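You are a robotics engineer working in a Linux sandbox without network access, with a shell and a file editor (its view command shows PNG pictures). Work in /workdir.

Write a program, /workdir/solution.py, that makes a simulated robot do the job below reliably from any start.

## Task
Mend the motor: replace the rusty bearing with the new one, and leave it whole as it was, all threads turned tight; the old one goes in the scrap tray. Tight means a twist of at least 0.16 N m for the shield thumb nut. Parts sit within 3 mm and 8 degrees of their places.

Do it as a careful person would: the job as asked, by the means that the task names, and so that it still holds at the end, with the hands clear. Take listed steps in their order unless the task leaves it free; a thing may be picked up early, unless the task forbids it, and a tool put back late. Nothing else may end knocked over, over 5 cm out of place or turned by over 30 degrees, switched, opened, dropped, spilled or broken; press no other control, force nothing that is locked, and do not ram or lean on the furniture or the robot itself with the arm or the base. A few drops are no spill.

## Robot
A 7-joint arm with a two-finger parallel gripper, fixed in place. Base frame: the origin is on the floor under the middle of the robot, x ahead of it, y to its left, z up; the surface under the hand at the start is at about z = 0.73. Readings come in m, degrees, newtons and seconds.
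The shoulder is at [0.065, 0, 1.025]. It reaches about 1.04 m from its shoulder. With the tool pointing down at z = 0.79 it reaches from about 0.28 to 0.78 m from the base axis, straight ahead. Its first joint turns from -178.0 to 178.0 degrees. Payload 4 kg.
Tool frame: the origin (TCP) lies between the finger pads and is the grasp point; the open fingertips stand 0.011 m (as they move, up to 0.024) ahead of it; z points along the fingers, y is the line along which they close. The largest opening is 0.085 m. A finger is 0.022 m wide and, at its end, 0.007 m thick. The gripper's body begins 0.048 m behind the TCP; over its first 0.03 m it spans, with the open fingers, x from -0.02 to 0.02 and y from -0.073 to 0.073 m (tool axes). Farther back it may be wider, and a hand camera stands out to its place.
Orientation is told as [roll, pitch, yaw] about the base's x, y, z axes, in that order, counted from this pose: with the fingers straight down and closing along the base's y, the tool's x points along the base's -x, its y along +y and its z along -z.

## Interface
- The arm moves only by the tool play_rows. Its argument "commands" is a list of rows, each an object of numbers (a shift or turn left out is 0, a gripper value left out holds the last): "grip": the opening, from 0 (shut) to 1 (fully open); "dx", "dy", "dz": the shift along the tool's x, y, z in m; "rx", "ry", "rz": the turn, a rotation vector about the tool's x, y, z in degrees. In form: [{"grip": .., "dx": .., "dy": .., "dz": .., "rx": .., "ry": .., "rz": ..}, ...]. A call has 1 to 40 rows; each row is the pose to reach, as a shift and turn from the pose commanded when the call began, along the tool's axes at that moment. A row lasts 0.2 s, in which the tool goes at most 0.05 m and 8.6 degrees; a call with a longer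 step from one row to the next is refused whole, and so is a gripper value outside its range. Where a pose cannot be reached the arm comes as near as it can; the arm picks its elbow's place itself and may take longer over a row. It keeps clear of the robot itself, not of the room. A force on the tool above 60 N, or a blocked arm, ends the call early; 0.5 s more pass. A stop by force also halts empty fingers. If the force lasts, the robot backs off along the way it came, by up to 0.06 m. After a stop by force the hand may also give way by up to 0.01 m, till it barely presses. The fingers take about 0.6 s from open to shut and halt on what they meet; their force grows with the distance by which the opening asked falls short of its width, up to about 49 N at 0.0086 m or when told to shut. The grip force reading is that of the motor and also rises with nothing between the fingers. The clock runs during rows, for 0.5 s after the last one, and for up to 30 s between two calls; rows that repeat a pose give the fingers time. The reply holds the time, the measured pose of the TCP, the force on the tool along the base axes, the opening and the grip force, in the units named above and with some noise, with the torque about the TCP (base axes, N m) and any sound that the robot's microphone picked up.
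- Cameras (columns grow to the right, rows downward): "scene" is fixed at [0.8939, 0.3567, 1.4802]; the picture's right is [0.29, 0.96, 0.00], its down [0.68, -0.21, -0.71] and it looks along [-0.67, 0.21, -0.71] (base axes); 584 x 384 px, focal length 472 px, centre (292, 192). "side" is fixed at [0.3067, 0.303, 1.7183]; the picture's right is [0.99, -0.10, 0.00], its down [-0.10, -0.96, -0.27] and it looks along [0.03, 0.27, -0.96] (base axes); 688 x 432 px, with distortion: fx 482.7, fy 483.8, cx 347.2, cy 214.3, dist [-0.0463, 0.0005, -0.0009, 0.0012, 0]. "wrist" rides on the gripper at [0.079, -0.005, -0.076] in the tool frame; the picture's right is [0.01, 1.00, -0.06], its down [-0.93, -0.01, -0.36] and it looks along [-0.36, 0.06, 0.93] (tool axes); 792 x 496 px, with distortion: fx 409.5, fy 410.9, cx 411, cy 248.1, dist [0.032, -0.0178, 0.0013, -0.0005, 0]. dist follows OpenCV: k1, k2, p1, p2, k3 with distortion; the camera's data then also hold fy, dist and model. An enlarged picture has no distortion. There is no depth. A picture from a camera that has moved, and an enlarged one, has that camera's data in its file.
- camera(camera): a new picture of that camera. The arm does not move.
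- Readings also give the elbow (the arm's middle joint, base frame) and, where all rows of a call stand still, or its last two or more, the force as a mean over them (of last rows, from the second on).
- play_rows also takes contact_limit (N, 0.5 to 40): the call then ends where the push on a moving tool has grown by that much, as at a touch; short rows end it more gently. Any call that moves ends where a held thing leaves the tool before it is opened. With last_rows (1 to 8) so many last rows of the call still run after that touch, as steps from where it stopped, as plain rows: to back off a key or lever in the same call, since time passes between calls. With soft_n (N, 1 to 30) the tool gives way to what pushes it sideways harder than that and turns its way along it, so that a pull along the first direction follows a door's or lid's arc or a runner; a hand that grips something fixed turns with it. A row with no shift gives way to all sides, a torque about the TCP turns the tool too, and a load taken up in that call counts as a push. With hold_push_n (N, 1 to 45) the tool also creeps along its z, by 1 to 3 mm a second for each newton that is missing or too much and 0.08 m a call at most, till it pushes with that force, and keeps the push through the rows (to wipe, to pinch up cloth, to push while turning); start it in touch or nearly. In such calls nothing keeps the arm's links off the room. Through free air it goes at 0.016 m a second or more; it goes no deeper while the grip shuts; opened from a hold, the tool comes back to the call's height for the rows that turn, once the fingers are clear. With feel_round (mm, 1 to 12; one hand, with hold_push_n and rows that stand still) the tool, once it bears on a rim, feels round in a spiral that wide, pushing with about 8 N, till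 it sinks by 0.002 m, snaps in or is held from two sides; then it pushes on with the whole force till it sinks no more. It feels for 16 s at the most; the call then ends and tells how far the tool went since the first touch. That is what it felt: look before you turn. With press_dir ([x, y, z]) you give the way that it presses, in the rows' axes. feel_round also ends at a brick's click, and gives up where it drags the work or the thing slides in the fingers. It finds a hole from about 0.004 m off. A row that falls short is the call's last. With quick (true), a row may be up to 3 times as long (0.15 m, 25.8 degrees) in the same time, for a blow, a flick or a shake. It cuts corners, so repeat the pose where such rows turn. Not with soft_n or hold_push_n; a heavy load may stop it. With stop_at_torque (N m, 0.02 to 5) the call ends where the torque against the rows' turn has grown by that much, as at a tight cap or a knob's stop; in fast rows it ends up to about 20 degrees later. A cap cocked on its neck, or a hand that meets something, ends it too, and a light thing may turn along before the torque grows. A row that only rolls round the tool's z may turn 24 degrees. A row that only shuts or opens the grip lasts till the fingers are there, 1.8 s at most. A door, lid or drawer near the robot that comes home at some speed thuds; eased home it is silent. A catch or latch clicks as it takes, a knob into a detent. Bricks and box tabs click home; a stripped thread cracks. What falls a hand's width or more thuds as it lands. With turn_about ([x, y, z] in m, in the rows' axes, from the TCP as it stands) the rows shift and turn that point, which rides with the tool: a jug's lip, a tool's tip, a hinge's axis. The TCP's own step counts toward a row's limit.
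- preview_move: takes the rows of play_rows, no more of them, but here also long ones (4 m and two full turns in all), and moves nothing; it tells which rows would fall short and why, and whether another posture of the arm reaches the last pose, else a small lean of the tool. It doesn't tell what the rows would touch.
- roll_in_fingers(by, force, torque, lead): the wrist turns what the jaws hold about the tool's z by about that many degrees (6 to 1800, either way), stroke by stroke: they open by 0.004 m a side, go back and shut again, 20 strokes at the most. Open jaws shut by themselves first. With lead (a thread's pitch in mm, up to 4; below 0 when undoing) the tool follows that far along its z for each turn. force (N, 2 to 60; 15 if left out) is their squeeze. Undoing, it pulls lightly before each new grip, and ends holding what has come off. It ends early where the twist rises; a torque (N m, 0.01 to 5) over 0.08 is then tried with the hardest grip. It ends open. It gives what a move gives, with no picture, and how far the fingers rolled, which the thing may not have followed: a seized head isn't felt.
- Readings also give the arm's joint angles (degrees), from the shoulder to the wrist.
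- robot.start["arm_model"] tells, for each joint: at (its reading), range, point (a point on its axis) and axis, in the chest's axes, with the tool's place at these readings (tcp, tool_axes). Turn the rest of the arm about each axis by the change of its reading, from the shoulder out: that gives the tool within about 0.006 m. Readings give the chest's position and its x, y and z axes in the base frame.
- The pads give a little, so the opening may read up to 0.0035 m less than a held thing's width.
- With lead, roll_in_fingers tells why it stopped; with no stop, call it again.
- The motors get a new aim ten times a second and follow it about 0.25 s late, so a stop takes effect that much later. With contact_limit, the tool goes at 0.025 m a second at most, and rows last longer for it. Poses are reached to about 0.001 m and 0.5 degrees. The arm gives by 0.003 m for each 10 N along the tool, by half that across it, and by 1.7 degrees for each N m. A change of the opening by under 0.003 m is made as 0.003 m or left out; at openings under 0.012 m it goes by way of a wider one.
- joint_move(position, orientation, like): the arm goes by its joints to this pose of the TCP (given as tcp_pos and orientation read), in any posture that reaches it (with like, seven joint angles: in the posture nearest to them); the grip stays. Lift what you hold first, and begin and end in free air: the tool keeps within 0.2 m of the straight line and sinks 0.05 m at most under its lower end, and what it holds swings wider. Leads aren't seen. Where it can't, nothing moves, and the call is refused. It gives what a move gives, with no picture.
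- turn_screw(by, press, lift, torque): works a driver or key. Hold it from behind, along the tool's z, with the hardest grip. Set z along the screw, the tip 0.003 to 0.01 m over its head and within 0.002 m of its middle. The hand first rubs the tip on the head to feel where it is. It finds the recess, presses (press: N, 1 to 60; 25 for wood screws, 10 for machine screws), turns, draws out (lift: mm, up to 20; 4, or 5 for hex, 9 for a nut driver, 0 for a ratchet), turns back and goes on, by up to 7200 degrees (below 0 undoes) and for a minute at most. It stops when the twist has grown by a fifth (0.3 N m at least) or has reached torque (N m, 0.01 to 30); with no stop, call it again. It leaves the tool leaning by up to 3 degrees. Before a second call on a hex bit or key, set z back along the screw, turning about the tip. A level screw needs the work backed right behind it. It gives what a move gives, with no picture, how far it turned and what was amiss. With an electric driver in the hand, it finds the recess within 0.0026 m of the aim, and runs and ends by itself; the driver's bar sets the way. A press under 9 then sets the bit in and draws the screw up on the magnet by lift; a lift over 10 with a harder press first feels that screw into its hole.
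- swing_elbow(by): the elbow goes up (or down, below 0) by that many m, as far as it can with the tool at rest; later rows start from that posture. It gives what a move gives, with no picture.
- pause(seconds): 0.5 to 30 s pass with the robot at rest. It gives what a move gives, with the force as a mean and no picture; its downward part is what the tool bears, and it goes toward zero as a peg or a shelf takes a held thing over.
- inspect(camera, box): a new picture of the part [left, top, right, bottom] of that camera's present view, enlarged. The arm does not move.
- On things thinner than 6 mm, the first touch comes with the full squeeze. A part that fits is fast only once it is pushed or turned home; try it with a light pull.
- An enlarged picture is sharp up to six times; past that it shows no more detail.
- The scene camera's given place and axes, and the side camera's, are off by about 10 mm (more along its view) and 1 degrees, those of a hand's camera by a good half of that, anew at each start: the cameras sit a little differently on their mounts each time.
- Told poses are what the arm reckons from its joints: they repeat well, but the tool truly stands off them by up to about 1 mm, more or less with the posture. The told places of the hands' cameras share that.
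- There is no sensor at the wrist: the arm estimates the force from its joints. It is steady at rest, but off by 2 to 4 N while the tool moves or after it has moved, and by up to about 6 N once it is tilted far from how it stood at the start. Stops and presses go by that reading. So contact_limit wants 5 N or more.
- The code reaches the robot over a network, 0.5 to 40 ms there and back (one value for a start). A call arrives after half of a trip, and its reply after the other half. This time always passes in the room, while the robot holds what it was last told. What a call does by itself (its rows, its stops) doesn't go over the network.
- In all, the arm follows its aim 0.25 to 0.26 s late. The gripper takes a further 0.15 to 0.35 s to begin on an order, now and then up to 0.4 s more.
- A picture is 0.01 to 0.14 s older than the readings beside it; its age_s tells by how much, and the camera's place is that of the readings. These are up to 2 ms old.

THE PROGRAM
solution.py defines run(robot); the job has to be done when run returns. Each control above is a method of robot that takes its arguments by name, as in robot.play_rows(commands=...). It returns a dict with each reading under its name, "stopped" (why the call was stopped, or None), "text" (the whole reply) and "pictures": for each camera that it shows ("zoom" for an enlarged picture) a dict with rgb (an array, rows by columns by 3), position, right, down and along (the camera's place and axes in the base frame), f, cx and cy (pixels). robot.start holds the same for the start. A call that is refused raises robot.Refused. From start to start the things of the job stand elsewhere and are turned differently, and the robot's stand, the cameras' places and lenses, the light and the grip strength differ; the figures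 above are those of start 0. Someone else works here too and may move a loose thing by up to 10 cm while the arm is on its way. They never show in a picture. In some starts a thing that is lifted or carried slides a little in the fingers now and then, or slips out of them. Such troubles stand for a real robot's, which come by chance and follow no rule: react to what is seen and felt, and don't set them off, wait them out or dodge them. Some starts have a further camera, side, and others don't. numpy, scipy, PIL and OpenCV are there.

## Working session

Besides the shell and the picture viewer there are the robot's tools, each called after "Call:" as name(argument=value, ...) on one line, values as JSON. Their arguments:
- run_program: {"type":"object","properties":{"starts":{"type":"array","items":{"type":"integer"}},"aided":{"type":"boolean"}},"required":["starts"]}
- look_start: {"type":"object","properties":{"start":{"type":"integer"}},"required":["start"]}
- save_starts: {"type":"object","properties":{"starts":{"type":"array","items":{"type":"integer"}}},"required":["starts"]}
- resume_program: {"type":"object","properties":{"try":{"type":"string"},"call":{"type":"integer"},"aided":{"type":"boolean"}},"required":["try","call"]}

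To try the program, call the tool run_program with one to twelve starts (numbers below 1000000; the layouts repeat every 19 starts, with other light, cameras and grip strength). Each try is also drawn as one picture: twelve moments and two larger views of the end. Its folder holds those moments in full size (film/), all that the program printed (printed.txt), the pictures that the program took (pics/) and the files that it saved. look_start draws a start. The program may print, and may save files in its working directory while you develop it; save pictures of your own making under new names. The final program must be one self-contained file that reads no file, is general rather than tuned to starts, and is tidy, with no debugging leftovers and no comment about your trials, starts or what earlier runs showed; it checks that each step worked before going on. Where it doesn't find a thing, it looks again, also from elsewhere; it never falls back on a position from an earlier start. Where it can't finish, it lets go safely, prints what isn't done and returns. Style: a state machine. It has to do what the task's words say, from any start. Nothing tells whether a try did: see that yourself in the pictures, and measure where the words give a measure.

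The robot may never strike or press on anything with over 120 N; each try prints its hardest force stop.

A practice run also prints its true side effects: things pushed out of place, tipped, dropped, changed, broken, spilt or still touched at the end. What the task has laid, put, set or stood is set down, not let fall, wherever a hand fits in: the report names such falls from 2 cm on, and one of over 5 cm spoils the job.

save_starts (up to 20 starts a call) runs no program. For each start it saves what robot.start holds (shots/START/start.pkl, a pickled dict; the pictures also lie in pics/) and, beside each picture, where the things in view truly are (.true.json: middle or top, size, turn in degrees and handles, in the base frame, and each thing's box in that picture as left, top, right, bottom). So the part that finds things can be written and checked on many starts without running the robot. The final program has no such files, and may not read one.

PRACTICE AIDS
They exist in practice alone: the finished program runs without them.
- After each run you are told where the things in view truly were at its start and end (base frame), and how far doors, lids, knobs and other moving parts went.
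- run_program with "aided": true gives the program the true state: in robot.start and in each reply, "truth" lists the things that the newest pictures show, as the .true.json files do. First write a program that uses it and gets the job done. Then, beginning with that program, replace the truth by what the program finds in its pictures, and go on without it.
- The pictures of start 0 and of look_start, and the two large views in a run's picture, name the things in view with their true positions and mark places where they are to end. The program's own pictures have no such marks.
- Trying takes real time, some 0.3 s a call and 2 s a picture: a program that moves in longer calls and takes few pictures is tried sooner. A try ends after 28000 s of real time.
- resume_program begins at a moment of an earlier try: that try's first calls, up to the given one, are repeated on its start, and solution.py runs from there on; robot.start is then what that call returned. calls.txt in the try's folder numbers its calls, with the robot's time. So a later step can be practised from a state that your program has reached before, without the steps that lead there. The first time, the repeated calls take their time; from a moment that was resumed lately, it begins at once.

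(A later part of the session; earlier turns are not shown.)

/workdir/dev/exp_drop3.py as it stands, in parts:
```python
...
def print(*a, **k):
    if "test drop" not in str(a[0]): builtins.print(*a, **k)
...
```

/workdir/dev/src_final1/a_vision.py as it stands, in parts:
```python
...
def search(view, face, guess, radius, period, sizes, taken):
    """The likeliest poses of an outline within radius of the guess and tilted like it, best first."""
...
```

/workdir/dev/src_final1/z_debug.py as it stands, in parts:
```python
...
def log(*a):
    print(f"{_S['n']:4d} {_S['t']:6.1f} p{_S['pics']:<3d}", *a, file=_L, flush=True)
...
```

```bash
cd /workdir && cat src/b_arm.py src/z_debug.py; cat dev/mk_resume.py dev/rolls.py; diff <(cat src/a_vision.py src/b_arm.py src/c_job.py src/z_debug.py) solution.py | cut -c1-200 | tail -80
```

```text
# ---------------------------------------------------------------- the arm

SHOULDER = np.array([0.06, 0.0, 1.025])
WRIST_REACH, HAND_LENGTH = 0.728, 0.31
ZERO_ORIENTATION = np.diag([-1.0, 1.0, -1.0])
FULL_OPENING = 0.085
TOUCH = 7.0  # N
LEEWAY = 0.014  # how far from the expected height a touch may come


class Setback(Exception):
    """A step did not work out."""


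def azimuth(point):
    return math.degrees(math.atan2(point[1] - SHOULDER[1], point[0] - SHOULDER[0]))


def fingertip(width):
    """How far the fingertips stand ahead of the TCP at this opening."""
    return math.sqrt(0.055 ** 2 - (width / 2 - 0.0072) ** 2) - 0.031


def in_reach(at, direction=-UP):
    return np.linalg.norm(at - HAND_LENGTH * direction - SHOULDER, axis=-1) < WRIST_REACH


def heading_of(axes):
    return math.degrees(math.atan2(axes[1, 0], axes[0, 0]))


def fingers_down(heading, pitch=0.0):
    """Tool axes with the camera standing out toward the heading; a pitch swings the fingers that way."""
    return spin(heading) @ np.diag([1.0, -1.0, -1.0]) @ turn([0, math.radians(pitch), 0])


def hand_axes(at, heading, pitch=0.0, standoff=0.0):
    """Tool axes that point down at a place, leaning outward as far as the arm's reach demands."""
    hinge = spin(azimuth(at)) @ [0, -1, 0]
    for lean in np.radians(range(60)):
        axes = turn(hinge * lean) @ fingers_down(heading, pitch)
        if in_reach(at - standoff * axes[:, 2], axes[:, 2]):
            return axes
    raise Setback("the place is out of reach")


class Arm:
    """The robot's moves in base axes. It keeps the pose last commanded, from which rows count."""

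    def __init__(self, robot):
        self.robot = robot
        self.camera_error, self.snapped = np.zeros(6), False
        self.read(robot.start)
        self.lose_aim()

    def read(self, reply):
        self.at = np.array(reply["tcp_pos"])
        orientation = Rotation.from_euler("xyz", reply["orientation"], degrees=True)
        self.axes = orientation.as_matrix() @ ZERO_ORIENTATION
        self.force = np.array(reply["contact_force"])
        self.width, self.squeeze = reply["gripper_width"], reply["grip_force"]
        self.snapped |= "snap" in str(reply.get("heard"))
        self.joints = reply["joint angles"]
        return reply["stopped"] or ""

    def lose_aim(self):
        """Lets the measured pose stand in for the commanded one till the next glide."""
        self.aim, self.aim_axes, self.aim_known = self.at, self.axes, False

    def play(self, steps, **options):
        """Plays steps of (position, axes, opening or None); True if a touch ended them."""
        rows = []
        for at, axes, width in steps:
            rotation = Rotation.from_matrix(self.aim_axes.T @ axes).as_rotvec(degrees=True)
            values = np.r_[(at - self.aim) @ self.aim_axes, rotation].round(6)
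            rows.append(dict(zip(("dx", "dy", "dz", "rx", "ry", "rz"), values.tolist())))
            if width is not None:
                rows[-1]["grip"] = float(min(width / FULL_OPENING, 1))
        reply = self.robot.play_rows(commands=rows, **options)
        stopped = self.read(reply)
        if "as much as was asked" in stopped:
            way = at - self.aim
            self.aim = self.aim + way * ((self.at - self.aim) @ way) / (way @ way)
            self.aim_known = False
            return True
        if stopped or "out of reach" in reply["text"]:
            self.lose_aim()
            raise Setback(stopped or "the move left the arm's reach")
        self.aim, self.aim_axes = at, axes
        return False

    def glide(self, at, axes, **options):
        """A straight move through free air, rolling the way that the last joint allows."""
        start, ends = self.aim, (self.aim_axes, axes)
        first, last = map(heading_of, ends)
        wound = self.joints[6] + wrap(first - azimuth(start) - self.joints[6])
        roll = wrap(last - azimuth(at)) - wound + wrap(azimuth(at) - azimuth(start))
        lean, final_lean = (Rotation.from_matrix(a @ fingers_down(heading_of(a)).T).as_rotvec() for a in ends)
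        tipping = math.degrees(np.linalg.norm(final_lean - lean))
        count = math.ceil(max(np.linalg.norm(at - start) / 0.035, (abs(roll) + tipping) / 8, 1))
        steps = [(start + f * (at - start),
                  turn(lean + f * (final_lean - lean)) @ fingers_down(first + f * roll), None)
                 for f in np.arange(1, count + 1) / count]
        size = math.ceil(count / math.ceil(max(abs(roll) / 100 + tipping / 50, count / 40)))
        for begin in range(0, count, size):
            if self.play(steps[begin:begin + size], **options):
                self.lose_aim()
                raise Setback("the hand met something")
            self.settle()

    def settle(self):
        """Raises an elbow that has swung aside, and makes the commanded pose exactly known."""
        if abs(self.joints[2]) > 30:
            self.read(self.robot.swing_elbow(by=0.3))
            self.aim_known = False
        if not self.aim_known:
            angles = Rotation.from_matrix(self.aim_axes @ ZERO_ORIENTATION).as_euler("xyz", degrees=True)
            with suppress(self.robot.Refused):
                self.read(self.robot.joint_move(position=self.aim.tolist(),
                                                orientation=angles.tolist(), like=self.joints))
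                self.aim_known = True

    def shift(self, by, step=0.03, **options):
        count = int(np.clip(math.ceil(np.linalg.norm(by) / step), 1, 40))
        return self.play([(self.aim + by * i / count, self.aim_axes, None)
                          for i in range(1, count + 1)], **options)

    def twirl(self, steps):
        """Plays steps of (rise, clockwise turn in degrees, opening or None) about the vertical."""
        self.play([(self.aim + rise * UP, spin(-degrees) @ self.aim_axes, width)
                   for rise, degrees, width in steps])

    def feel(self, by, step=0.005):
        """A straight move that ends at a touch; True if it touched."""
        return self.shift(by, step, contact_limit=TOUCH)

    def touch_down(self, z):
        """Sinks till it touches, expecting that with the TCP at z; tells how much higher it did."""
        drop = self.aim[2] - z - 6 * MM
        if drop > 6 * MM:
            self.feel(-drop * UP)
        if not self.feel((z - LEEWAY - self.aim[2]) * UP, 2 * MM):
            return -math.inf
        return self.at[2] - z

    def rise(self, z):
        """Goes straight up to z, leaning only where the reach has come to its end."""
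        level = z
        while level > self.aim[2] and not in_reach(at_height(self.aim, level), self.aim_axes[:, 2]):
            level -= 5 * MM
        if level > self.aim[2] + MM:
            self.shift((level - self.aim[2]) * UP)
        if z > self.aim[2] + MM:
            top = at_height(self.aim, z)
            self.glide(top, hand_axes(top, heading_of(self.aim_axes)))

    def get_clear(self, z):
        """Rises to z after a mishap, by way of another posture where this one does not allow it."""
        try:
            self.rise(z)
        except Setback:
            self.aim = at_height(self.at, z + 0.05)
            self.aim_axes = hand_axes(self.aim, heading_of(self.axes))
            self.settle()
            self.lose_aim()

    def relax(self):
        """Takes back what the arm is pushing or pulling with."""
        with suppress(Setback):
            self.shift(self.at - self.aim, 0.01)

    def press(self, newtons):
        """Presses down that hard, or till something snaps home; tells how far it sank."""
        idle, start = self.force, self.at[2]
        for _ in range(45):
            load = self.force - idle
            if load[2] > newtons or self.snapped:
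                break
            with suppress(Setback):
                self.shift(np.r_[0.1 * MM * load[:2], -3.5 * MM], 2 * MM)
        self.relax()
        return start - self.at[2]

    def grip(self, width):
        self.play([(self.aim, self.aim_axes, width)])

    def view(self):
        """The wrist camera's picture, once the arm has come to rest."""
        self.read(self.robot.pause(seconds=0.5))
        return View(self.robot.camera(camera="wrist")["pictures"]["wrist"], self.camera_error)

    def close_up(self, view, edges, pose):
        """An enlarged picture of the part of the wrist camera's view that holds the outline."""
        pixels = view.project(pose.point(edges[:, :3]))
        low, high = pixels.min(0), pixels.max(0)
        extent = view.size * np.clip(((high - low + 40) / view.size).max(), 0.25, 1)
        if extent[0] > 0.75 * view.size[0]:
            return view
        corner = np.clip((low + high - extent) / 2, 0, view.size - extent)
        box = np.r_[corner, corner + extent].astype(int).tolist()
        return View(self.robot.inspect(camera="wrist", box=box)["pictures"]["zoom"], self.camera_error)


# ======== development hooks (not part of the final file)
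import pickle, time, traceback
_L = open("log.txt", "w"); _REC = []; _T0 = time.time(); _S = {"n": 0, "t": 0, "truth": None, "pics": 0}
def log(*a):
    print(f"{_S['n']:4d} {_S['t']:6.1f} p{_S['pics']:<3d}", *a, file=_L, flush=True)
def f1(v, k=1000): return ",".join(f"{x*k:.1f}" for x in np.ravel(v))
def fp(p): return None if p is None else f"({f1(p.at)}|{p.yaw:.1f}|{p.size:.4f}|{f1(p.tilt,57.3)})"
class _Rob:
    def __init__(s, r): s.r = r; s.start = r.start; s.Refused = r.Refused; _S["truth"] = r.start.get("truth"); _REC.append(("start", {}, _strip(r.start)))
    def __getattr__(s, name):
        def call(**k):
            try: rep = getattr(s.r, name)(**k)
            except s.Refused as e: _REC.append((name, k, str(e))); log("REFUSED", name, e); raise
            _S["n"] += 1; _S["t"] = rep.get("t", _S["t"]); _S["truth"] = rep.get("truth") or _S["truth"]
            _S["pics"] += len(rep.get("pictures") or ())
            _REC.append((name, k, _strip(rep)))
            if name not in ("camera", "inspect"):
                log("    .", name[:5], len(k.get("commands", ())), f1(rep["tcp_pos"]), "o", f1(rep["orientation"], 1), "F", f1(rep["contact_force"], 1), "w", f1(rep["gripper_width"]), rep["grip_force"], "j3 %.0f" % rep["joint angles"][2], (rep["stopped"] or "")[:45], rep.get("heard", ""), rep.get("fingers rolled", ""))
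            return rep
        return call
def _strip(rep):
    return {**rep, "pictures": {n: {k: v for k, v in p.items() if k != "rgb"} for n, p in (rep.get("pictures") or {}).items()}}
_NAMES = {"cap": "shaft cap", "fan": "motor fan", "shield": "motor end shield", "first nut": "shield thumb nut", "second nut": "shield thumb nut"}
def _tr(name): return [(f1(t.get("centre", t.get("top"))), t["yaw"], t.get("tilt")) for t in _S["truth"] or () if t["name"] == _NAMES.get(name, name)]
def _hook(name, after):
    plain = getattr(Repair, name)
    def f(self, *a, **k):
        if name.upper() in State.__members__: log("STATE", name, self.part.name if self.part else "", int(time.time() - _T0))
        try: out = plain(self, *a, **k)
        except Setback as e: log("SETBACK", name, e); raise
        except Exception: log("CRASH", name, traceback.format_exc()[-900:]); raise
        text = after(self, out, *a)
        if text is not None: log(" ", name, text)
        if STOP(self, name): raise KeyboardInterrupt
        return out
    setattr(Repair, name, f)
def _tl(ax): return f1(Rotation.from_matrix(ax @ np.diag([1., -1, -1])).as_rotvec(degrees=True), 1)
_AFTER = dict(
    find_motor=lambda s, o: fp(s.motor),
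    calibrate=lambda s, o: f"{fp(s.motor)} err {f1(s.arm.camera_error)} twist {s.fan.twist:.1f} true {[(t['centre'], t['yaw'], t['size'][0] / .16, t['foot_top_z']) for t in _S['truth'] or () if t['name'] == 'fan motor']}",
    survey=lambda s, o: f"tray {fp(s.tray)} new {fp(s.new.pose)} spots {[f1(((p.spot - s.motor.at) @ s.motor.axes())[:2]) for p in s.stack[1:] if p.spot is not None]}",
    locate_motor=lambda s, o, *a: f"{fp(s.motor)} {_tr('fan motor')}",
    locate_tray=lambda s, o: f"{fp(s.tray)} {_tr('motor scrap')}",
    locate=lambda s, o, p, *a: f"{fp(p.pose)} {_tr(p.name)}",
    spot_fallen=lambda s, o, *a: f"{fp(o)} {_tr(s.part.name)}",
    examine=lambda s, o, p: None if o else f"rejected {fp(p.pose)} {_tr(p.name)}",
    measure_hold=lambda s, o: f"foot {f1(s.hold.foot)} {'SLID' if o else ''} true {s.hold.true} {_tr(s.part.name)}",
    feel_for=lambda s, o, p: f"{o * 1000:.2f}")
for _n in {*_AFTER, *(n.lower() for n in State.__members__ if n != "END")}: _hook(_n, _AFTER.get(_n, lambda *a: None))
def run(robot):
    global JOB
    try:
        JOB = Repair(_Rob(robot)); JOB.run()
    except KeyboardInterrupt: print("stopped by hook")
    except Exception: print(traceback.format_exc()[-900:])
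    finally:
        pickle.dump(_REC, open("rec.pkl", "wb")); print("sim", _S["t"], "real", int(time.time() - _T0), "calls", _S["n"], "pics", _S["pics"])
# usage: mk_resume.py <debug run of the same start> ; prints a run() that starts at the first nut's tightening
import sys; exec(open('/workdir/dev/rec.py').read())
r=Run(sys.argv[1]); m=r.pose([x for x in r.log if ' locate_motor (' in x][-1])
print(f'''
def _setup(robot):
    global JOB
    J = JOB = Repair(_Rob(robot)); J.arm.camera_error = np.array({r.err.tolist()})
    m = Pose(np.array({m.at.tolist()}), {m.yaw}, {m.size})
    J.motor = replace(m, at=m.at + at_height(J.arm.at - m.point([-60, 0, 0]), 0))
    J.fan.place = J.cap.place = J.nuts[1].place = Place.BENCH; J.old.place = Place.TRAY
    J.new.place, J.new.secured = Place.MOTOR, True
    J.part = J.nuts[0]; J.part.secured = False; J.part.pose = J.seat(J.part)
    return J
def run(robot):
    try: _experiment(_setup(robot))
    except Exception: print(traceback.format_exc()[-700:])
    finally: pickle.dump(_REC, open("rec.pkl", "wb"))
''')
import pickle,sys,glob,numpy as np
for f in sorted(sum((glob.glob(f'/workdir/runs/{a}*/rec.pkl') for a in sys.argv[1:]),[])):
    R=pickle.load(open(f,'rb')); print(f.split('/')[-2]); t=0
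    for n,k,r in R:
        if isinstance(r,str): continue
        if n=='roll_in_fingers':
            T=r.get('truth') or []; p=np.array(r['tcp_pos'])
            nut=[x for x in T if x['name']=='shield thumb nut' and np.linalg.norm((x['centre']-p)[:2])<.02]; m=[x for x in T if x['name']=='fan motor']
            print('  F',k['force'],'dt %.1f'%(r['t']-t),'rolled',r.get('fingers rolled'),(r['stopped'] or '-')[:60],'| w %.1f'%(r['gripper_width']*1e3),'Tz',r['wrist_torque'][2],[x['yaw'] for x in nut],[(x['centre'][:2],x['yaw']) for x in m])
        t=r.get('t',t)
1665a1666,1710
> STOP = lambda s, name: False
> 
> def _setup(robot):
>     global JOB
>     J = JOB = Repair(_Rob(robot)); J.arm.camera_error = np.array([0.0008, -0.0057, 0.0025, 0.005900000000000001, 0.0152, 0.011800000000000001])
>     m = Pose(np.array([0.399, -0.35660000000000003, 0.7336]), -97.5, 0.9295)
>     J.motor = replace(m, at=m.at + at_height(J.arm.at - m.point([-60, 0, 0]), 0))
>     J.fan.place = J.cap.place = J.nuts[1].place = Place.BENCH; J.old.place = Place.TRAY
>     J.new.place, J.new.secured = Place.MOTOR, True
>     J.part = J.nuts[0]; J.part.secured = False; J.part.pose = J.seat(J.part)
>     return J
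> def run(robot):
>     try: _experiment(_setup(robot))
>     except Exception: print(traceback.format_exc()[-700:])
>     finally: pickle.dump(_REC, open("rec.pkl", "wb"))
> 
> def _state(J):
>     J.robot.camera(camera="wrist") if False else None
>     T = _REC[-1][2]["truth"]; p = J.arm.at
>     nut = [x["yaw"] for x in T if x["name"] == "shield thumb nut" and apart(np.array(x["centre"]), p) < .02]
>     m = [x["yaw"] for x in T if x["name"] in ("fan motor", "motor end shield")]
>     r = _REC[-1][2]
>     return (r["wrist_torque"][2], r["contact_force"][2], nut[0] if nut else np.nan, m[0] if m else np.nan, r["orientation"][2], r["grip_force"], r["tcp_pos"][2], str(r.get("heard", "")))
> def _experiment(J):
>     arm, out = J.arm, []
>     def series(name, steps):
>         rows = []
>         for rise, step in steps:
>             arm.twirl([(rise - PITCH * step / 360, step, None)]); rows.append(_state(J))
>         out.append((name, rows)); pickle.dump(out, open("wring.pkl", "wb")); return rows
>     def again():
>         arm.grip(J.opening(NUT)); J.locate_motor(); J.reach_for_nut(J.part, 69, J.motor.yaw + STROKE / 2)
>     again()
>     series("open 0.5", [(0, .5)] * 12); series("open 1", [(0, 1)] * 12); series("open 4", [(0, 4)] * 25)
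>     for stroke in range(8):
>         again(); arm.grip(0); rows = []; stuck = False
>         for i in range(10):
>             rows += series("firm 4", [(0, 4)] * 3)
>             rel = lambda r: r[2] - r[3]
>             if len(rows) > 3 and abs(wrap(rel(rows[-1]) - rel(rows[-4]))) < 3: stuck = True; break
>         if stuck: break
>     series("stuck 1", [(0, 1)] * 12)
>     for push in (2, 4, 7):
>         again(); arm.grip(0); series(f"push {push}", [(-push * MM, 0)] + [(0, 2)] * 12)
>         arm.grip(J.opening(NUT))
```

```bash
cd /workdir && ls runs | tail -30; grep -n "roll_in" runs/040_start311/calls.txt | cut -c1-260; echo; grep -n "roll_in" runs/040_start303/calls.txt | cut -c1-220 | head -50
```

```text
036_start104
036_start107
036_start110
036_start116
036_start118
036_start120
036_start125
037_start101
037_start125
038_start101
038_start125
039_start101
039_start125
040_start300
040_start301
040_start302
040_start303
040_start304
040_start305
040_start306
040_start307
040_start308
040_start309
040_start310
040_start311
041_start303
041_start311
042_start311
043_start311
044_start303
428:428 729.0 s roll_in_fingers
435:435 745.3 s roll_in_fingers
442:442 761.6 s roll_in_fingers
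449:449 781.2 s roll_in_fingers
455:455 802.7 s roll_in_fingers
462:462 821.8 s roll_in_fingers
468:468 834.7 s roll_in_fingers
475:475 851.0 s roll_in_fingers
504:504 892.6 s roll_in_fingers
511:511 913.2 s roll_in_fingers
517:517 941.2 s roll_in_fingers
524:524 961.7 s roll_in_fingers
530:530 974.8 s roll_in_fingers
704:704 1331.6 s roll_in_fingers
713:713 1350.1 s roll_in_fingers
722:722 1369.1 s roll_in_fingers
729:729 1389.1 s roll_in_fingers
735:735 1405.8 s roll_in_fingers
799:799 1549.4 s roll_in_fingers
808:808 1567.8 s roll_in_fingers
817:817 1586.3 s roll_in_fingers
824:824 1602.2 s roll_in_fingers
833:833 1626.8 s roll_in_fingers
839:839 1644.4 s roll_in_fingers

427:427 738.8 s roll_in_fingers
434:434 754.4 s roll_in_fingers
441:441 769.9 s roll_in_fingers
448:448 785.5 s roll_in_fingers
455:455 801.0 s roll_in_fingers
462:462 824.2 s roll_in_fingers
468:468 837.7 s roll_in_fingers
475:475 860.9 s roll_in_fingers
482:482 878.2 s roll_in_fingers
489:489 895.7 s roll_in_fingers
496:496 912.0 s roll_in_fingers
503:503 932.1 s roll_in_fingers
524:524 967.5 s roll_in_fingers
530:530 981.7 s roll_in_fingers
537:537 1013.7 s roll_in_fingers
543:543 1031.1 s roll_in_fingers
550:550 1049.3 s roll_in_fingers
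557:557 1069.0 s roll_in_fingers
563:563 1085.5 s roll_in_fingers
628:628 1230.4 s roll_in_fingers
635:635 1246.0 s roll_in_fingers
642:642 1261.7 s roll_in_fingers
649:649 1277.2 s roll_in_fingers
656:656 1292.8 s roll_in_fingers
663:663 1314.0 s roll_in_fingers
669:669 1351.5 s roll_in_fingers
676:676 1372.1 s roll_in_fingers
682:682 1393.4 s roll_in_fingers
689:689 1416.8 s roll_in_fingers
696:696 1437.9 s roll_in_fingers
702:702 1451.5 s roll_in_fingers
721:721 1485.5 s roll_in_fingers
727:727 1503.1 s roll_in_fingers
```

```bash
cd /workdir && python3 dev/rolls.py 041 | cut -c1-200; python3 dev/rolls.py 042 043 044 045| cut -c1-200 | head -120
```

```text
041_start303
  F 20 dt 8.0 rolled 110.0 - | w 30.7 Tz -0.01 [-71.0] [([0.399, -0.359], -97.0)]
  F 20 dt 7.9 rolled 110.0 - | w 31.3 Tz 0.09 [179.0] [([0.399, -0.359], -97.0)]
  F 20 dt 7.8 rolled 110.0 - | w 31.3 Tz 0.17 [70.0] [([0.399, -0.358], -97.0)]
  F 20 dt 7.8 rolled 110.0 - | w 30.7 Tz 0.0 [-41.0] [([0.399, -0.358], -97.0)]
  F 20 dt 16.1 rolled 61.0 the twist at the wrist rose to the torque asked for | w 30.7 Tz 0.15 [-73.0] [([0.398, -0.358], -97.0)]
  F 20 dt 8.5 rolled 110.0 - | w 30.7 Tz 0.14 [-78.0] [([0.398, -0.358], -97.0)]
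  F 20 dt 11.1 rolled 2.0 the twist at the wrist rose to the torque asked for | w 30.7 Tz 0.16 [-78.0] [([0.398, -0.358], -97.0)]
  F 20 dt 7.9 rolled 110.0 - | w 30.1 Tz 0.08 [-79.0] [([0.399, -0.358], -97.0)]
  F 35 dt 17.0 rolled 110.0 - | w 30.1 Tz 0.17 [-80.0] [([0.399, -0.357], -97.0)]
  F 35 dt 17.3 rolled 110.0 - | w 30.1 Tz 0.1 [-81.0] [([0.399, -0.357], -97.0)]
  F 35 dt 7.8 rolled 110.0 - | w 30.1 Tz 0.0 [-82.0] [([0.398, -0.357], -97.0)]
  F 35 dt 17.1 rolled 110.0 - | w 30.1 Tz -0.12 [-82.0] [([0.398, -0.357], -97.0)]
041_start311
  F 20 dt 7.8 rolled 110.0 - | w 31.2 Tz 0.01 [-119.0] [([0.368, 0.485], 5.0)]
  F 20 dt 15.0 rolled 72.0 the twist at the wrist rose to the torque asked for | w 31.7 Tz -0.05 [133.0] [([0.366, 0.485], 5.0)]
  F 20 dt 11.3 rolled 1.0 the twist at the wrist rose to the torque asked for | w 31.7 Tz 0.04 [133.0] [([0.366, 0.485], 4.0)]
042_start311
  F 20 dt 8.3 rolled 110.0 - | w 31.7 Tz 0.03 [21.0] [([0.367, 0.485], 5.0)]
  F 20 dt 8.1 rolled 110.0 - | w 31.2 Tz 0.0 [-89.0] [([0.367, 0.485], 5.0)]
  F 20 dt 8.1 rolled 110.0 - | w 31.7 Tz -0.11 [161.0] [([0.367, 0.485], 5.0)]
  F 20 dt 12.9 rolled 28.0 the twist at the wrist rose to the torque asked for | w 31.7 Tz -0.04 [130.0] [([0.365, 0.484], 2.0)]
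  F 20 dt 11.6 rolled 0.0 the twist at the wrist rose to the torque asked for | w 31.7 Tz -0.03 [129.0] [([0.365, 0.484], 1.0)]
  F 20 dt 11.3 rolled 1.0 the twist at the wrist rose to the torque asked for | w 31.7 Tz -0.01 [128.0] [([0.365, 0.483], 1.0)]
  F 20 dt 8.7 rolled 110.0 - | w 31.7 Tz -0.08 [21.0] [([0.309, 0.425], -93.0)]
  F 20 dt 11.6 rolled 1.0 the twist at the wrist rose to the torque asked for | w 31.2 Tz -0.07 [18.0] [([0.304, 0.426], -97.0)]
043_start311
044_start303
```

```bash
cd /workdir && cat dev/exp_tight.py | head -60; cat dev/tight.py; python3 dev/tight.py 027 2>&1 | cut -c1-220 | head -60; sed -n '/^def recognise(/,/^def /p' src/a_vision.py; grep -n "^SHIELD\|^NUT" -A4 src/a_vision.py
```

```text
def _yaw(J, nut):
    t = min((t for t in _S["truth"] if t["name"] == "shield thumb nut"), key=lambda t: apart(np.array(t["centre"]), J.seat(nut).at))
    m = [t for t in _S["truth"] if t["name"] == "fan motor"]
    return t["yaw"], m[0]["yaw"] if m else None
def _exp(J, _):
    arm = J.arm; out = []
    for rep in range(2):
        for nut in J.nuts:
            J.part = nut; arm.grip(J.opening(NUT)); J.locate_motor(); d = {"y0": _yaw(J, nut)}
            J.reach_for_nut(nut, 71, J.motor.yaw - STROKE / 2); J.strokes(2, -1, firm=True); J.strokes(1, -1)
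            nut.pose = replace(J.seat(nut), at=J.seat(nut).at + (2.0 if rep == 0 else 0.9) * MM * UP)
            n0 = len(_REC)
            try: J.tighten(nut); d["ok"] = True
            except Setback as e: d["ok"] = str(e)
            keep = _S["truth"]; d["rolls"] = []
            for n, k, r in _REC[n0:]:
                if n == "roll_in_fingers": _S["truth"] = r["truth"]; d["rolls"].append((r.get("fingers rolled"), r.get("strokes"), (r["stopped"] or "-")[-30:], _yaw(J, nut), r["orientation"][2]))
            _S["truth"] = keep
            d["end"] = _yaw(J, nut); d["rolled"] = _REC[-1][2].get("fingers rolled")
            J.reach_for_nut(nut, 69, J.motor.yaw); arm.grip(0); d["grip"] = _REC[-1][2]["grip_force"]; curve = []
            for step in [-2] * 4 + [-8] * 4 + [2] * 20:
                arm.twirl([(-PITCH * step / 360, step, None)])
                r = _REC[-1][2]; curve.append((step, r["wrist_torque"][2], *_yaw(J, nut), wrap(heading_of(arm.axes) - heading_of(arm.aim_axes))))
            d["curve"] = curve; out.append(d); pickle.dump(out, open("tight.pkl", "wb"))
            arm.grip(J.opening(NUT)); arm.rise(J.clear_height())
    raise KeyboardInterrupt
Repair.unscrew = _exp
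import pickle,sys,glob,numpy as np
w=lambda a:(a+180)%360-180
for f in sorted(glob.glob(f'runs/{sys.argv[1]}_*/tight.pkl')):
    D=pickle.load(open(f,'rb')); A=[];T=[]
    rel=lambda y:w(y[1]-y[0])
    for d in D:
        c=np.array(d['curve'],float)[10:]; A+=list(w(c[:,3]-c[:,2])); T+=list(c[:,1])
    A,T=np.array(A),np.array(T)
    bins=[(a,T[(A>=a)&(A<a+5)]) for a in range(-15,45,5)]
    m=A>2; p=np.polyfit(A[m],T[m],1)
    print(f.split('/')[1],'grip',D[0]['grip'],'fit',p.round(4),'sd',np.std(T[m]-np.polyval(p,A[m])).round(3),' '.join(f'{a}:{t.mean():.2f}' for a,t in bins if len(t)))
    for d in D: print('    ',d['ok'] is True,int(w(d['end'][1]-d['y0'][1])),[(int(a),'T' if 'asked' in c else c,int(rel(y))) for a,b,c,y,o in d['rolls']],round(np.mean([c[1] for c in d['curve'][-3:]]),2))
027_start100 grip 40.2 fit [-3.000e-04  3.629e-01] sd 0.107 10:0.31 15:0.34 20:0.48 25:0.31
     True 0 [(389, 'T', 19), (11, 'T', 26), (1, 'T', 26)] 0.23
027_start102 grip 89.6 fit [ 0.0145 -0.0546] sd 0.173 -10:0.04 -5:0.12 0:0.12 5:0.21 10:0.01 15:0.18 20:0.29 25:0.25 30:0.49 35:0.49 40:0.54
     True -2 [(341, 'T', 17), (10, 'T', 33), (10, 'T', 51), (0, 'T', 54)] 0.6
     True -1 [(720, '-', 19), (331, 'T', 16), (10, 'T', 27), (13, 'T', 45), (0, 'T', 46)] 0.59
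     True 1 [(312, 'T', 27), (0, 'T', 26)] 0.13
     True -2 [(331, 'T', 21), (7, 'T', 42)] 0.46
027_start105 grip 49.4 fit [0.0172 0.107 ] sd 0.123 -15:-0.01 -10:0.02 -5:0.10 0:0.17 5:0.22 10:0.31
     True 0 [(352, 'T', 19), (2, 'T', 20)] 0.19
     True 1 [(684, 'T', 17), (2, 'T', 20)] 0.5
     True 0 [(352, 'T', 16), (1, 'T', 21)] 0.33
     True 0 [(352, 'T', 16), (2, 'T', 18)] 0.21
027_start44 grip 33.0 fit [0.011  0.1588] sd 0.071 -15:0.05 -10:0.09 -5:0.17 0:0.21 5:0.25 10:0.27 15:0.30 20:0.40 25:0.48 30:0.54 35:0.55
     True 0 [(384, 'T', 29), (11, 'T', 34), (0, 'T', 34)] 0.56
     True 0 [(710, 'T', 13), (2, 'T', 17)] 0.36
     True 0 [(312, 'T', 18), (7, 'T', 26)] 0.39
     True 0 [(350, 'T', 21), (1, 'T', 19)] 0.33
027_start46 grip 71.7 fit [ 0.0132 -0.0171] sd 0.114 -15:0.02 -10:-0.04 -5:0.00 0:0.07 5:0.08 10:0.14 15:0.21
     True 0 [(371, 'T', 21), (1, 'T', 19)] 0.19
     True 0 [(330, 'T', 17), (8, 'T', 28)] 0.14
     True 0 [(332, 'T', 15), (1, 'T', 27)] 0.19
     True 1 [(331, 'T', 16), (1, 'T', 18)] 0.2
def recognise(view, shape, guess, radius, taken=(), sizes=(1.0,), **freedom):
    """The pose of a part within radius of the guess, or None; taken lists circles to pass over."""
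    def refined(pose):
        return fit([view], shape.face, pose, 3 * MM, yaw=5 * bool(shape.period), **freedom)

    def merit(pose):
        return 0 if covered(pose.at, taken) else view.support(shape.face, pose)

    best = refined(guess)
    if merit(best) < 0.75:
        poses = search(view, shape.face, guess, radius, shape.period, sizes, taken)
        best = max([best, *map(refined, poses)], key=merit)
    return best if merit(best) > 0.5 else None


def recognise_askew(view, shape, guess, radius, taken):
138:NUT = Shape(joined(ring(10, 16), ring(3.25, 16)), NOTHING,
139-            period=0, radius=11, height=16, seat=61, perch=68, waist=22, tips=3, straddle=13.2,
140-            barrels=((7.5, 0.6, 6), (11.1, 6.8, 15.2)), leans=(59, 90),
141-            underside=joined(ring(6.7, 0), ring(3.9, 0)))
142:SHIELD = Shape(joined(ring(47.1, 5.1), repeated(SLOT, 12, 15), repeated(EAR, 2)),
143-               joined(ring(21.4, 20), ring(9.5, 20)),
144-               period=180, radius=71, height=20, seat=56, perch=56, waist=43, tips=7.5, straddle=23)
145-BEARING = Shape(joined(*(ring(r, 10) for r in (15.5, 12.95, 8.45, 5.9))), NOTHING,
146-                period=0, radius=16, height=10, seat=60, perch=121, waist=32, tips=1.2, straddle=19.3)
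```

```bash
cd /workdir && python3 - <<'E'
import glob,re,numpy as np
n=0
for f in sorted(glob.glob('runs/0[2-4]*/log.txt')):
    prev=None; st=''
    for l in open(f):
        if 'STATE' in l: st=l.split('STATE')[1].strip()
        m=re.search(r' locate_motor \(([-\d.]+),([-\d.]+),[-\d.]+\|([-\d.]+)',l)
        if m:
            v=np.array(list(map(float,m.groups()))); n+=1
            if prev is not None and (np.hypot(*(v-prev)[:2])>6 or abs(v[2]-prev[2])>4): print(f.split('/')[1],st,(v-prev).round(1))
            prev=v
print(n)
E
```

```text
024_start50 mount new bearing 950 [ -0.2   0.  -15.7]
024_start50 fetch shield 1117 [ 0.2  0.4 15.7]
025_start100 mount cap 1765 [-0.3  0.7 -9.1]
027_start102 take_off second nut 157 [ 6.1 -0.2 -3.6]
029_start105 mount cap 2039 [0. 0. 6.]
030_start200 mount new bearing 928 [ -0.4   0.1 -46.4]
030_start200 fetch shield 1156 [-0.1  0.1 44.4]
030_start206 mount new bearing 1000 [  0.    0.2 -46.3]
030_start206 fetch shield 1148 [ 0.1  0.3 46.2]
031_start218 mount new bearing 886 [  0.1   0.  -45.8]
031_start218 fetch shield 1044 [ 0.   0.3 45.6]
031_start218 mount cap 1868 [-1.2  0.1  9.1]
032_start208 inspect fan 66 [  0.2   0.  -12.3]
032_start215 inspect fan 62 [-0.1  0.1 24.7]
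032_start218 inspect fan 61 [-0.1 -0.4 24.7]
043_start311  [ -3.9 -24.8 -24.4]
043_start311  [ -8.7 -15.4 -18.2]
043_start311  [-11.7  -9.7 -16.7]
1071
```

```bash
cd /workdir && cat dev/rec.py; grep -n "locate_motor" runs/030_start200/log.txt runs/031_start218/log.txt runs/030_start206/log.txt runs/024_start50/log.txt | cut -c1-130 | awk -F: '{print}' | sed -n 1,60p; grep -n "^HOUSING\|^PLATE\|^STUDS\|^SHAFT" -A1 src/a_vision.py; sed -n '/^def search(/,/^def /p' src/a_vision.py
```

```text
import sys,pickle,glob,re; sys.path[:0]=['/workdir/src','/workdir/dev']
exec(''.join(open('/workdir/src/'+f).read() for f in('a_vision.py','b_arm.py','c_job.py')))
class Run:
    def __init__(s,name):
        s.d='/workdir/runs/'+name; s.R=pickle.load(open(s.d+'/rec.pkl','rb')); s.log=open(s.d+'/log.txt').read().split('\n')
        files=sorted((f for f in glob.glob(s.d+'/pics/*.png') if not f.split('/')[-1].startswith('000')),key=lambda f:int(f.split('/')[-1].split('_')[0]))
        s.P=[None]; last=s.R[0][2]
        for n,k,r in s.R[1:]:
            if isinstance(r,str): continue
            if n not in('camera','inspect'): last=r
            for p in r['pictures'].values(): s.P.append((p,files[len(s.P)-1] if len(s.P)<=len(files) else None,last))
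        l=[x for x in s.log if ' err ' in x]
        s.err=np.array(eval(l[-1].split(' err ')[1].split()[0]))/1000 if l else np.zeros(6)
        s.motor=s.pose(l[-1]) if l else None
    def pose(s,line):
        a=re.search(r'\(([-\d.,]+)\|([-\d.]+)\|([-\d.]+)\|',line); return Pose(np.array(eval(a[1]))/1000,float(a[2]),float(a[3]))
    def pic(s,i): p,f,_=s.P[i]; return {**p,'rgb':cv2.imread(f)[:,:,::-1].copy()}
    def view(s,i): return View(s.pic(i),s.err)
    def tool(s,i):
        l=s.P[i][2]; return np.array(l['tcp_pos']),Rotation.from_euler('xyz',l['orientation'],degrees=True).as_matrix()@ZERO_ORIENTATION
    def lines(s,key):
        part=state=None
        for x in s.log:
            m=re.search(r'STATE (\w+) (.*) \d+$',x)
            if m: state,part=m[1],m[2]
            elif key in x and ' . ' not in x and 'SETBACK' not in x: yield int(re.search(r' p(\d+)',x)[1]),state,part,x
SH={'cap':CAP,'fan':FAN,'first nut':NUT,'second nut':NUT,'shield':SHIELD,'rusty bearing':BEARING,'new bearing':BEARING}
def draw(v,items,w=440,text=''):
    im=v.rgb.astype(np.uint8).copy()
    for e,p,c in items:
        for u in v.project(p.point(e[:,:3])): cv2.circle(im,tuple(np.clip(u*16,-1e5,1e5).astype(int)),28,c,-1,cv2.LINE_AA,4)
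    im=cv2.resize(im,(w,w*496//792),interpolation=cv2.INTER_AREA); cv2.putText(im,text,(4,14),0,.45,(255,255,0),1); return im
def sheet(ims,cols):
    ims=ims+[ims[0]*0]*(-len(ims)%cols); cv2.imwrite('/tmp/m.png',np.vstack([np.hstack(ims[i:i+cols]) for i in range(0,len(ims),cols)])[:,:,::-1])
class Replay:
    class Refused(Exception): pass
    def __init__(s,run): s.run=run; s.i=1; s.p=1; s.start=run.R[0][2]
    def __getattr__(s,name):
        def call(**k):
            n,_,r=s.run.R[s.i]; s.i+=1
            assert n==name,(n,name,s.i)
            if isinstance(r,str): raise s.Refused(r)
            r=dict(r); pics={}
            for c in r['pictures']: pics[c]=s.run.pic(s.p); s.p+=1
            r['pictures']=pics; return r
        return call
runs/030_start200/log.txt:42:  52   55.5 p19    locate_motor (321.2,-490.7,748.0|-104.6|0.9607|0.0,0.0) []
runs/030_start200/log.txt:77:  88   95.0 p28    locate_motor (321.0,-490.1,748.0|-104.5|0.9607|0.0,0.0) []
runs/030_start200/log.txt:115: 125  136.4 p35    locate_motor (321.3,-490.4,748.0|-104.6|0.9607|0.0,0.0) []
runs/030_start200/log.txt:160: 171  276.6 p44    locate_motor (321.0,-490.1,748.0|-104.5|0.9607|0.0,0.0) []
runs/030_start200/log.txt:207: 219  418.4 p53    locate_motor (320.4,-490.1,748.0|-104.1|0.9607|0.0,0.0) []
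runs/030_start200/log.txt:240: 253  455.5 p60    locate_motor (320.5,-490.1,748.0|-104.3|0.9607|0.0,0.0) []
runs/030_start200/log.txt:296: 312  535.1 p75    locate_motor (320.1,-490.0,748.0|-150.7|0.9607|0.0,0.0) []
runs/030_start200/log.txt:346: 360  604.3 p79    locate_motor (320.3,-490.5,748.0|-148.7|0.9607|0.0,0.0) []
runs/030_start200/log.txt:394: 409  660.9 p92    locate_motor (320.2,-490.4,748.0|-104.3|0.9607|0.0,0.0) []
runs/030_start200/log.txt:436: 453  705.1 p106   locate_motor (320.3,-490.1,748.0|-104.3|0.9607|0.0,0.0) []
runs/030_start200/log.txt:484: 503  763.8 p120   locate_motor (320.2,-490.8,748.0|-104.3|0.9607|0.0,0.0) []
runs/030_start200/log.txt:577: 594  977.8 p129   locate_motor (320.1,-490.4,748.0|-104.3|0.9607|0.0,0.0) []
runs/030_start200/log.txt:664: 677 1186.4 p133   locate_motor (320.1,-490.8,748.0|-104.3|0.9607|0.0,0.0) []
runs/030_start200/log.txt:706: 717 1227.3 p143   locate_motor (320.0,-490.6,748.0|-104.3|0.9607|0.0,0.0) []
runs/030_start200/log.txt:754: 765 1281.9 p155   locate_motor (320.4,-491.0,748.0|-104.4|0.9607|0.0,0.0) []
runs/030_start200/log.txt:787: 796 1312.0 p160   locate_motor (320.6,-491.2,748.0|-104.3|0.9607|0.0,0.0) []
runs/031_start218/log.txt:39:  49   52.3 p19    locate_motor (213.5,632.3,735.9|4.4|1.0701|0.0,0.0) []
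runs/031_start218/log.txt:83:  96  102.7 p32    locate_motor (213.6,631.1,735.9|4.4|1.0701|0.0,0.0) []
runs/031_start218/log.txt:122: 134  144.7 p39    locate_motor (213.7,630.7,735.9|4.5|1.0701|0.0,0.0) []
runs/031_start218/log.txt:167: 180  291.4 p48    locate_motor (213.9,630.8,735.9|4.5|1.0701|0.0,0.0) []
runs/031_start218/log.txt:213: 227  431.6 p57    locate_motor (214.0,630.7,735.9|4.5|1.0701|0.0,0.0) []
runs/031_start218/log.txt:248: 261  470.6 p62    locate_motor (213.9,630.7,735.9|4.6|1.0701|0.0,0.0) []
runs/031_start218/log.txt:300: 315  550.2 p75    locate_motor (214.0,630.7,735.9|-41.2|1.0701|0.0,0.0) []
runs/031_start218/log.txt:351: 364  624.7 p79    locate_motor (214.0,631.0,735.9|4.4|1.0701|0.0,0.0) []
runs/031_start218/log.txt:401: 414  687.5 p91    locate_motor (214.5,631.5,735.9|4.4|1.0701|0.0,0.0) []
runs/031_start218/log.txt:474: 485  879.0 p100   locate_motor (214.0,631.0,735.9|4.4|1.0701|0.0,0.0) []
runs/031_start218/log.txt:534: 541 1056.9 p104   locate_motor (214.9,631.1,735.9|4.4|1.0701|0.0,0.0) []
runs/031_start218/log.txt:582: 589 1113.0 p116   locate_motor (213.7,631.2,735.9|13.5|1.0701|0.0,0.0) []
runs/031_start218/log.txt:614: 619 1144.8 p121   locate_motor (213.7,631.4,735.9|13.5|1.0701|0.0,0.0) []
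runs/030_start206/log.txt:40:  50   55.7 p19    locate_motor (311.5,454.6,744.4|-4.0|1.0172|0.0,0.0) []
runs/030_start206/log.txt:87: 100  111.8 p32    locate_motor (311.6,454.8,744.4|-4.3|1.0172|0.0,0.0) []
runs/030_start206/log.txt:145: 154  172.6 p42    locate_motor (311.8,454.5,744.4|-4.2|1.0172|0.0,0.0) []
runs/030_start206/log.txt:200: 210  340.6 p51    locate_motor (311.4,454.2,744.4|-4.3|1.0172|0.0,0.0) []
runs/030_start206/log.txt:245: 256  477.8 p60    locate_motor (311.6,454.1,744.4|-4.2|1.0172|0.0,0.0) []
runs/030_start206/log.txt:278: 288  513.7 p65    locate_motor (311.7,454.0,744.4|-4.3|1.0172|0.0,0.0) []
runs/030_start206/log.txt:332: 344  596.0 p78    locate_motor (311.7,454.2,744.4|-50.6|1.0172|0.0,0.0) []
runs/030_start206/log.txt:380: 390  661.1 p82    locate_motor (311.8,454.5,744.4|-4.4|1.0172|0.0,0.0) []
runs/030_start206/log.txt:428: 438  720.1 p94    locate_motor (312.1,454.9,744.4|-4.3|1.0172|0.0,0.0) []
runs/030_start206/log.txt:540: 548 1019.8 p103   locate_motor (311.3,455.2,744.4|-4.5|1.0172|0.0,0.0) []
runs/030_start206/log.txt:639: 643 1310.2 p107   locate_motor (311.6,455.2,744.4|-4.4|1.0172|0.0,0.0) []
runs/030_start206/log.txt:686: 689 1364.0 p118   locate_motor (311.4,455.3,744.4|-4.4|1.0172|0.0,0.0) []
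runs/030_start206/log.txt:734: 737 1419.6 p130   locate_motor (311.5,454.8,744.4|-4.4|1.0172|0.0,0.0) []
runs/030_start206/log.txt:766: 767 1450.1 p135   locate_motor (311.5,455.0,744.4|-4.5|1.0172|0.0,0.0) []
runs/024_start50/log.txt:39:  48   50.7 p19    locate_motor (258.2,575.9,745.4|6.6|1.0161|0.0,0.0) [('258.0,576.0,809.0', 7.0, 0)]
runs/024_start50/log.txt:75:  80   89.6 p25    locate_motor (258.1,576.0,745.4|6.6|1.0161|0.0,0.0) [('258.0,576.0,809.0', 7.0, 0)]
runs/024_start50/log.txt:113: 117  130.0 p32    locate_motor (258.5,575.9,745.4|6.7|1.0161|0.0,0.0) [('258.0,576.0,809.0', 7.0, 0)
runs/024_start50/log.txt:158: 163  268.0 p41    locate_motor (258.1,575.9,745.4|6.7|1.0161|0.0,0.0) [('258.0,576.0,809.0', 7.0, 0)
runs/024_start50/log.txt:206: 213  402.1 p52    locate_motor (258.3,576.0,745.4|6.8|1.0161|0.0,0.0) [('258.0,576.0,809.0', 7.0, 0)
runs/024_start50/log.txt:237: 240  431.1 p56    locate_motor (258.1,575.7,745.4|6.9|1.0161|0.0,0.0) [('258.0,576.0,809.0', 7.0, 0)
runs/024_start50/log.txt:280: 283  501.4 p64    locate_motor (258.3,575.5,745.4|6.8|1.0161|0.0,0.0) [('258.0,576.0,809.0', 7.0, 0)
runs/024_start50/log.txt:368: 373  618.9 p86    locate_motor (258.1,575.5,745.4|-8.9|1.0161|0.0,0.0) [('258.0,576.0,809.0', 7.0, 0
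runs/024_start50/log.txt:430: 433  701.5 p90    locate_motor (258.3,575.9,745.4|6.8|1.0161|0.0,0.0) [('258.0,576.0,809.0', 7.0, 0)
runs/024_start50/log.txt:478: 483  760.5 p104   locate_motor (258.0,575.8,745.4|6.8|1.0161|0.0,0.0) [('258.0,576.0,809.0', 7.0, 0)
runs/024_start50/log.txt:540: 544  943.3 p113   locate_motor (257.3,575.4,745.4|6.3|1.0161|0.0,0.0) [('257.0,575.0,809.0', 6.0, 0)
runs/024_start50/log.txt:589: 590 1115.4 p117   locate_motor (258.1,575.2,745.4|5.9|1.0161|0.0,0.0) [('258.0,575.0,809.0', 6.0, 0)
runs/024_start50/log.txt:617: 615 1142.9 p123   locate_motor (258.2,575.1,745.4|6.0|1.0161|0.0,0.0) [('258.0,575.0,809.0', 6.0, 0)
runs/024_start50/log.txt:650: 655 1180.3 p136   locate_motor (258.2,575.3,745.4|5.9|1.0161|0.0,0.0) [('258.0,575.0,809.0', 6.0, 0)
runs/024_start50/log.txt:683: 695 1221.6 p149   locate_motor (258.3,575.3,745.4|5.9|1.0161|0.0,0.0) [('258.0,575.0,809.0', 6.0, 0)
149:PLATE = repeated(chain((79.9, -61.75, 5), (79.9, 61.75, 5), (-79.9, 61.75, 5), gap=6), 2)
150:HOUSING = joined(ring(47, 56), ring(43.2, 56), repeated(ring(6.1, 56, STUD_X), 2))
151:STUDS = repeated(ring(2.1, STUD_TOP, STUD_X), 2)
152:SHAFT = ring(4.5, SHAFT_TOP)
153-
def search(view, face, guess, radius, period, sizes, taken):
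    """The likeliest poses of an outline within radius of the guess and tilted like it, best first."""
    span = np.linalg.norm(face[:, :2], axis=1).max() * MM * guess.size
    cell = max(span / 35, 0.8 * MM)
    centre = face[:, 2].mean() * UP
    middle, points = guess.point(centre), face[:, :3] - centre
    colours, valid, places = view.from_above(middle, radius + span * max(sizes), cell)
    gx, gy = slopes(colours)
    field = ((gx + 1j * gy) ** 2).sum(-1)
    field = ndimage.gaussian_filter(field / (np.abs(field) + 60) * valid, 0.8)
    shape = [fft.next_fast_len(len(field))] * 2
    spectrum = fft.fft2(field, shape)
    yaws = guess.yaw + (np.arange(-period / 2, period / 2, 4.0) if period else np.zeros(1))
    trials = [(yaw, size) for yaw in yaws for size in sizes]
    best, which = np.full(field.shape, -1.0), np.zeros(field.shape, int)
    for index, (yaw, size) in enumerate(trials):
        trial = Pose(middle, yaw, guess.size * size, guess.tilt)
        flat = view.onto_level(trial.point(points), middle[2])
        along = (view.onto_level(trial.point(points + face[:, 3:]), middle[2]) - flat) @ [1, 1j, 0]
        cells = np.round((flat - middle) / cell).astype(int)
        stamp = np.zeros(shape, np.complex64)
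        np.add.at(stamp, (cells[:, 1], cells[:, 0]), -(along / np.abs(along)) ** 2)
        score = fft.ifft2(spectrum * fft.fft2(stamp).conj()).real[:len(field), :len(field)]
        which[score > best] = index
        best = np.maximum(best, score)
    poses = []
    for peak in summits(best, places, radius, taken, 0.4 * span):
        yaw, size = trials[which[peak]]
        poses.append(Pose(places[peak] - (middle - guess.at) * size, yaw, guess.size * size, guess.tilt))
    return poses


def fit(views, edges, pose, reach, xy=0.01, z=0.0, yaw=0.0, size=0.0, tilt=0.0, mount=False):
```

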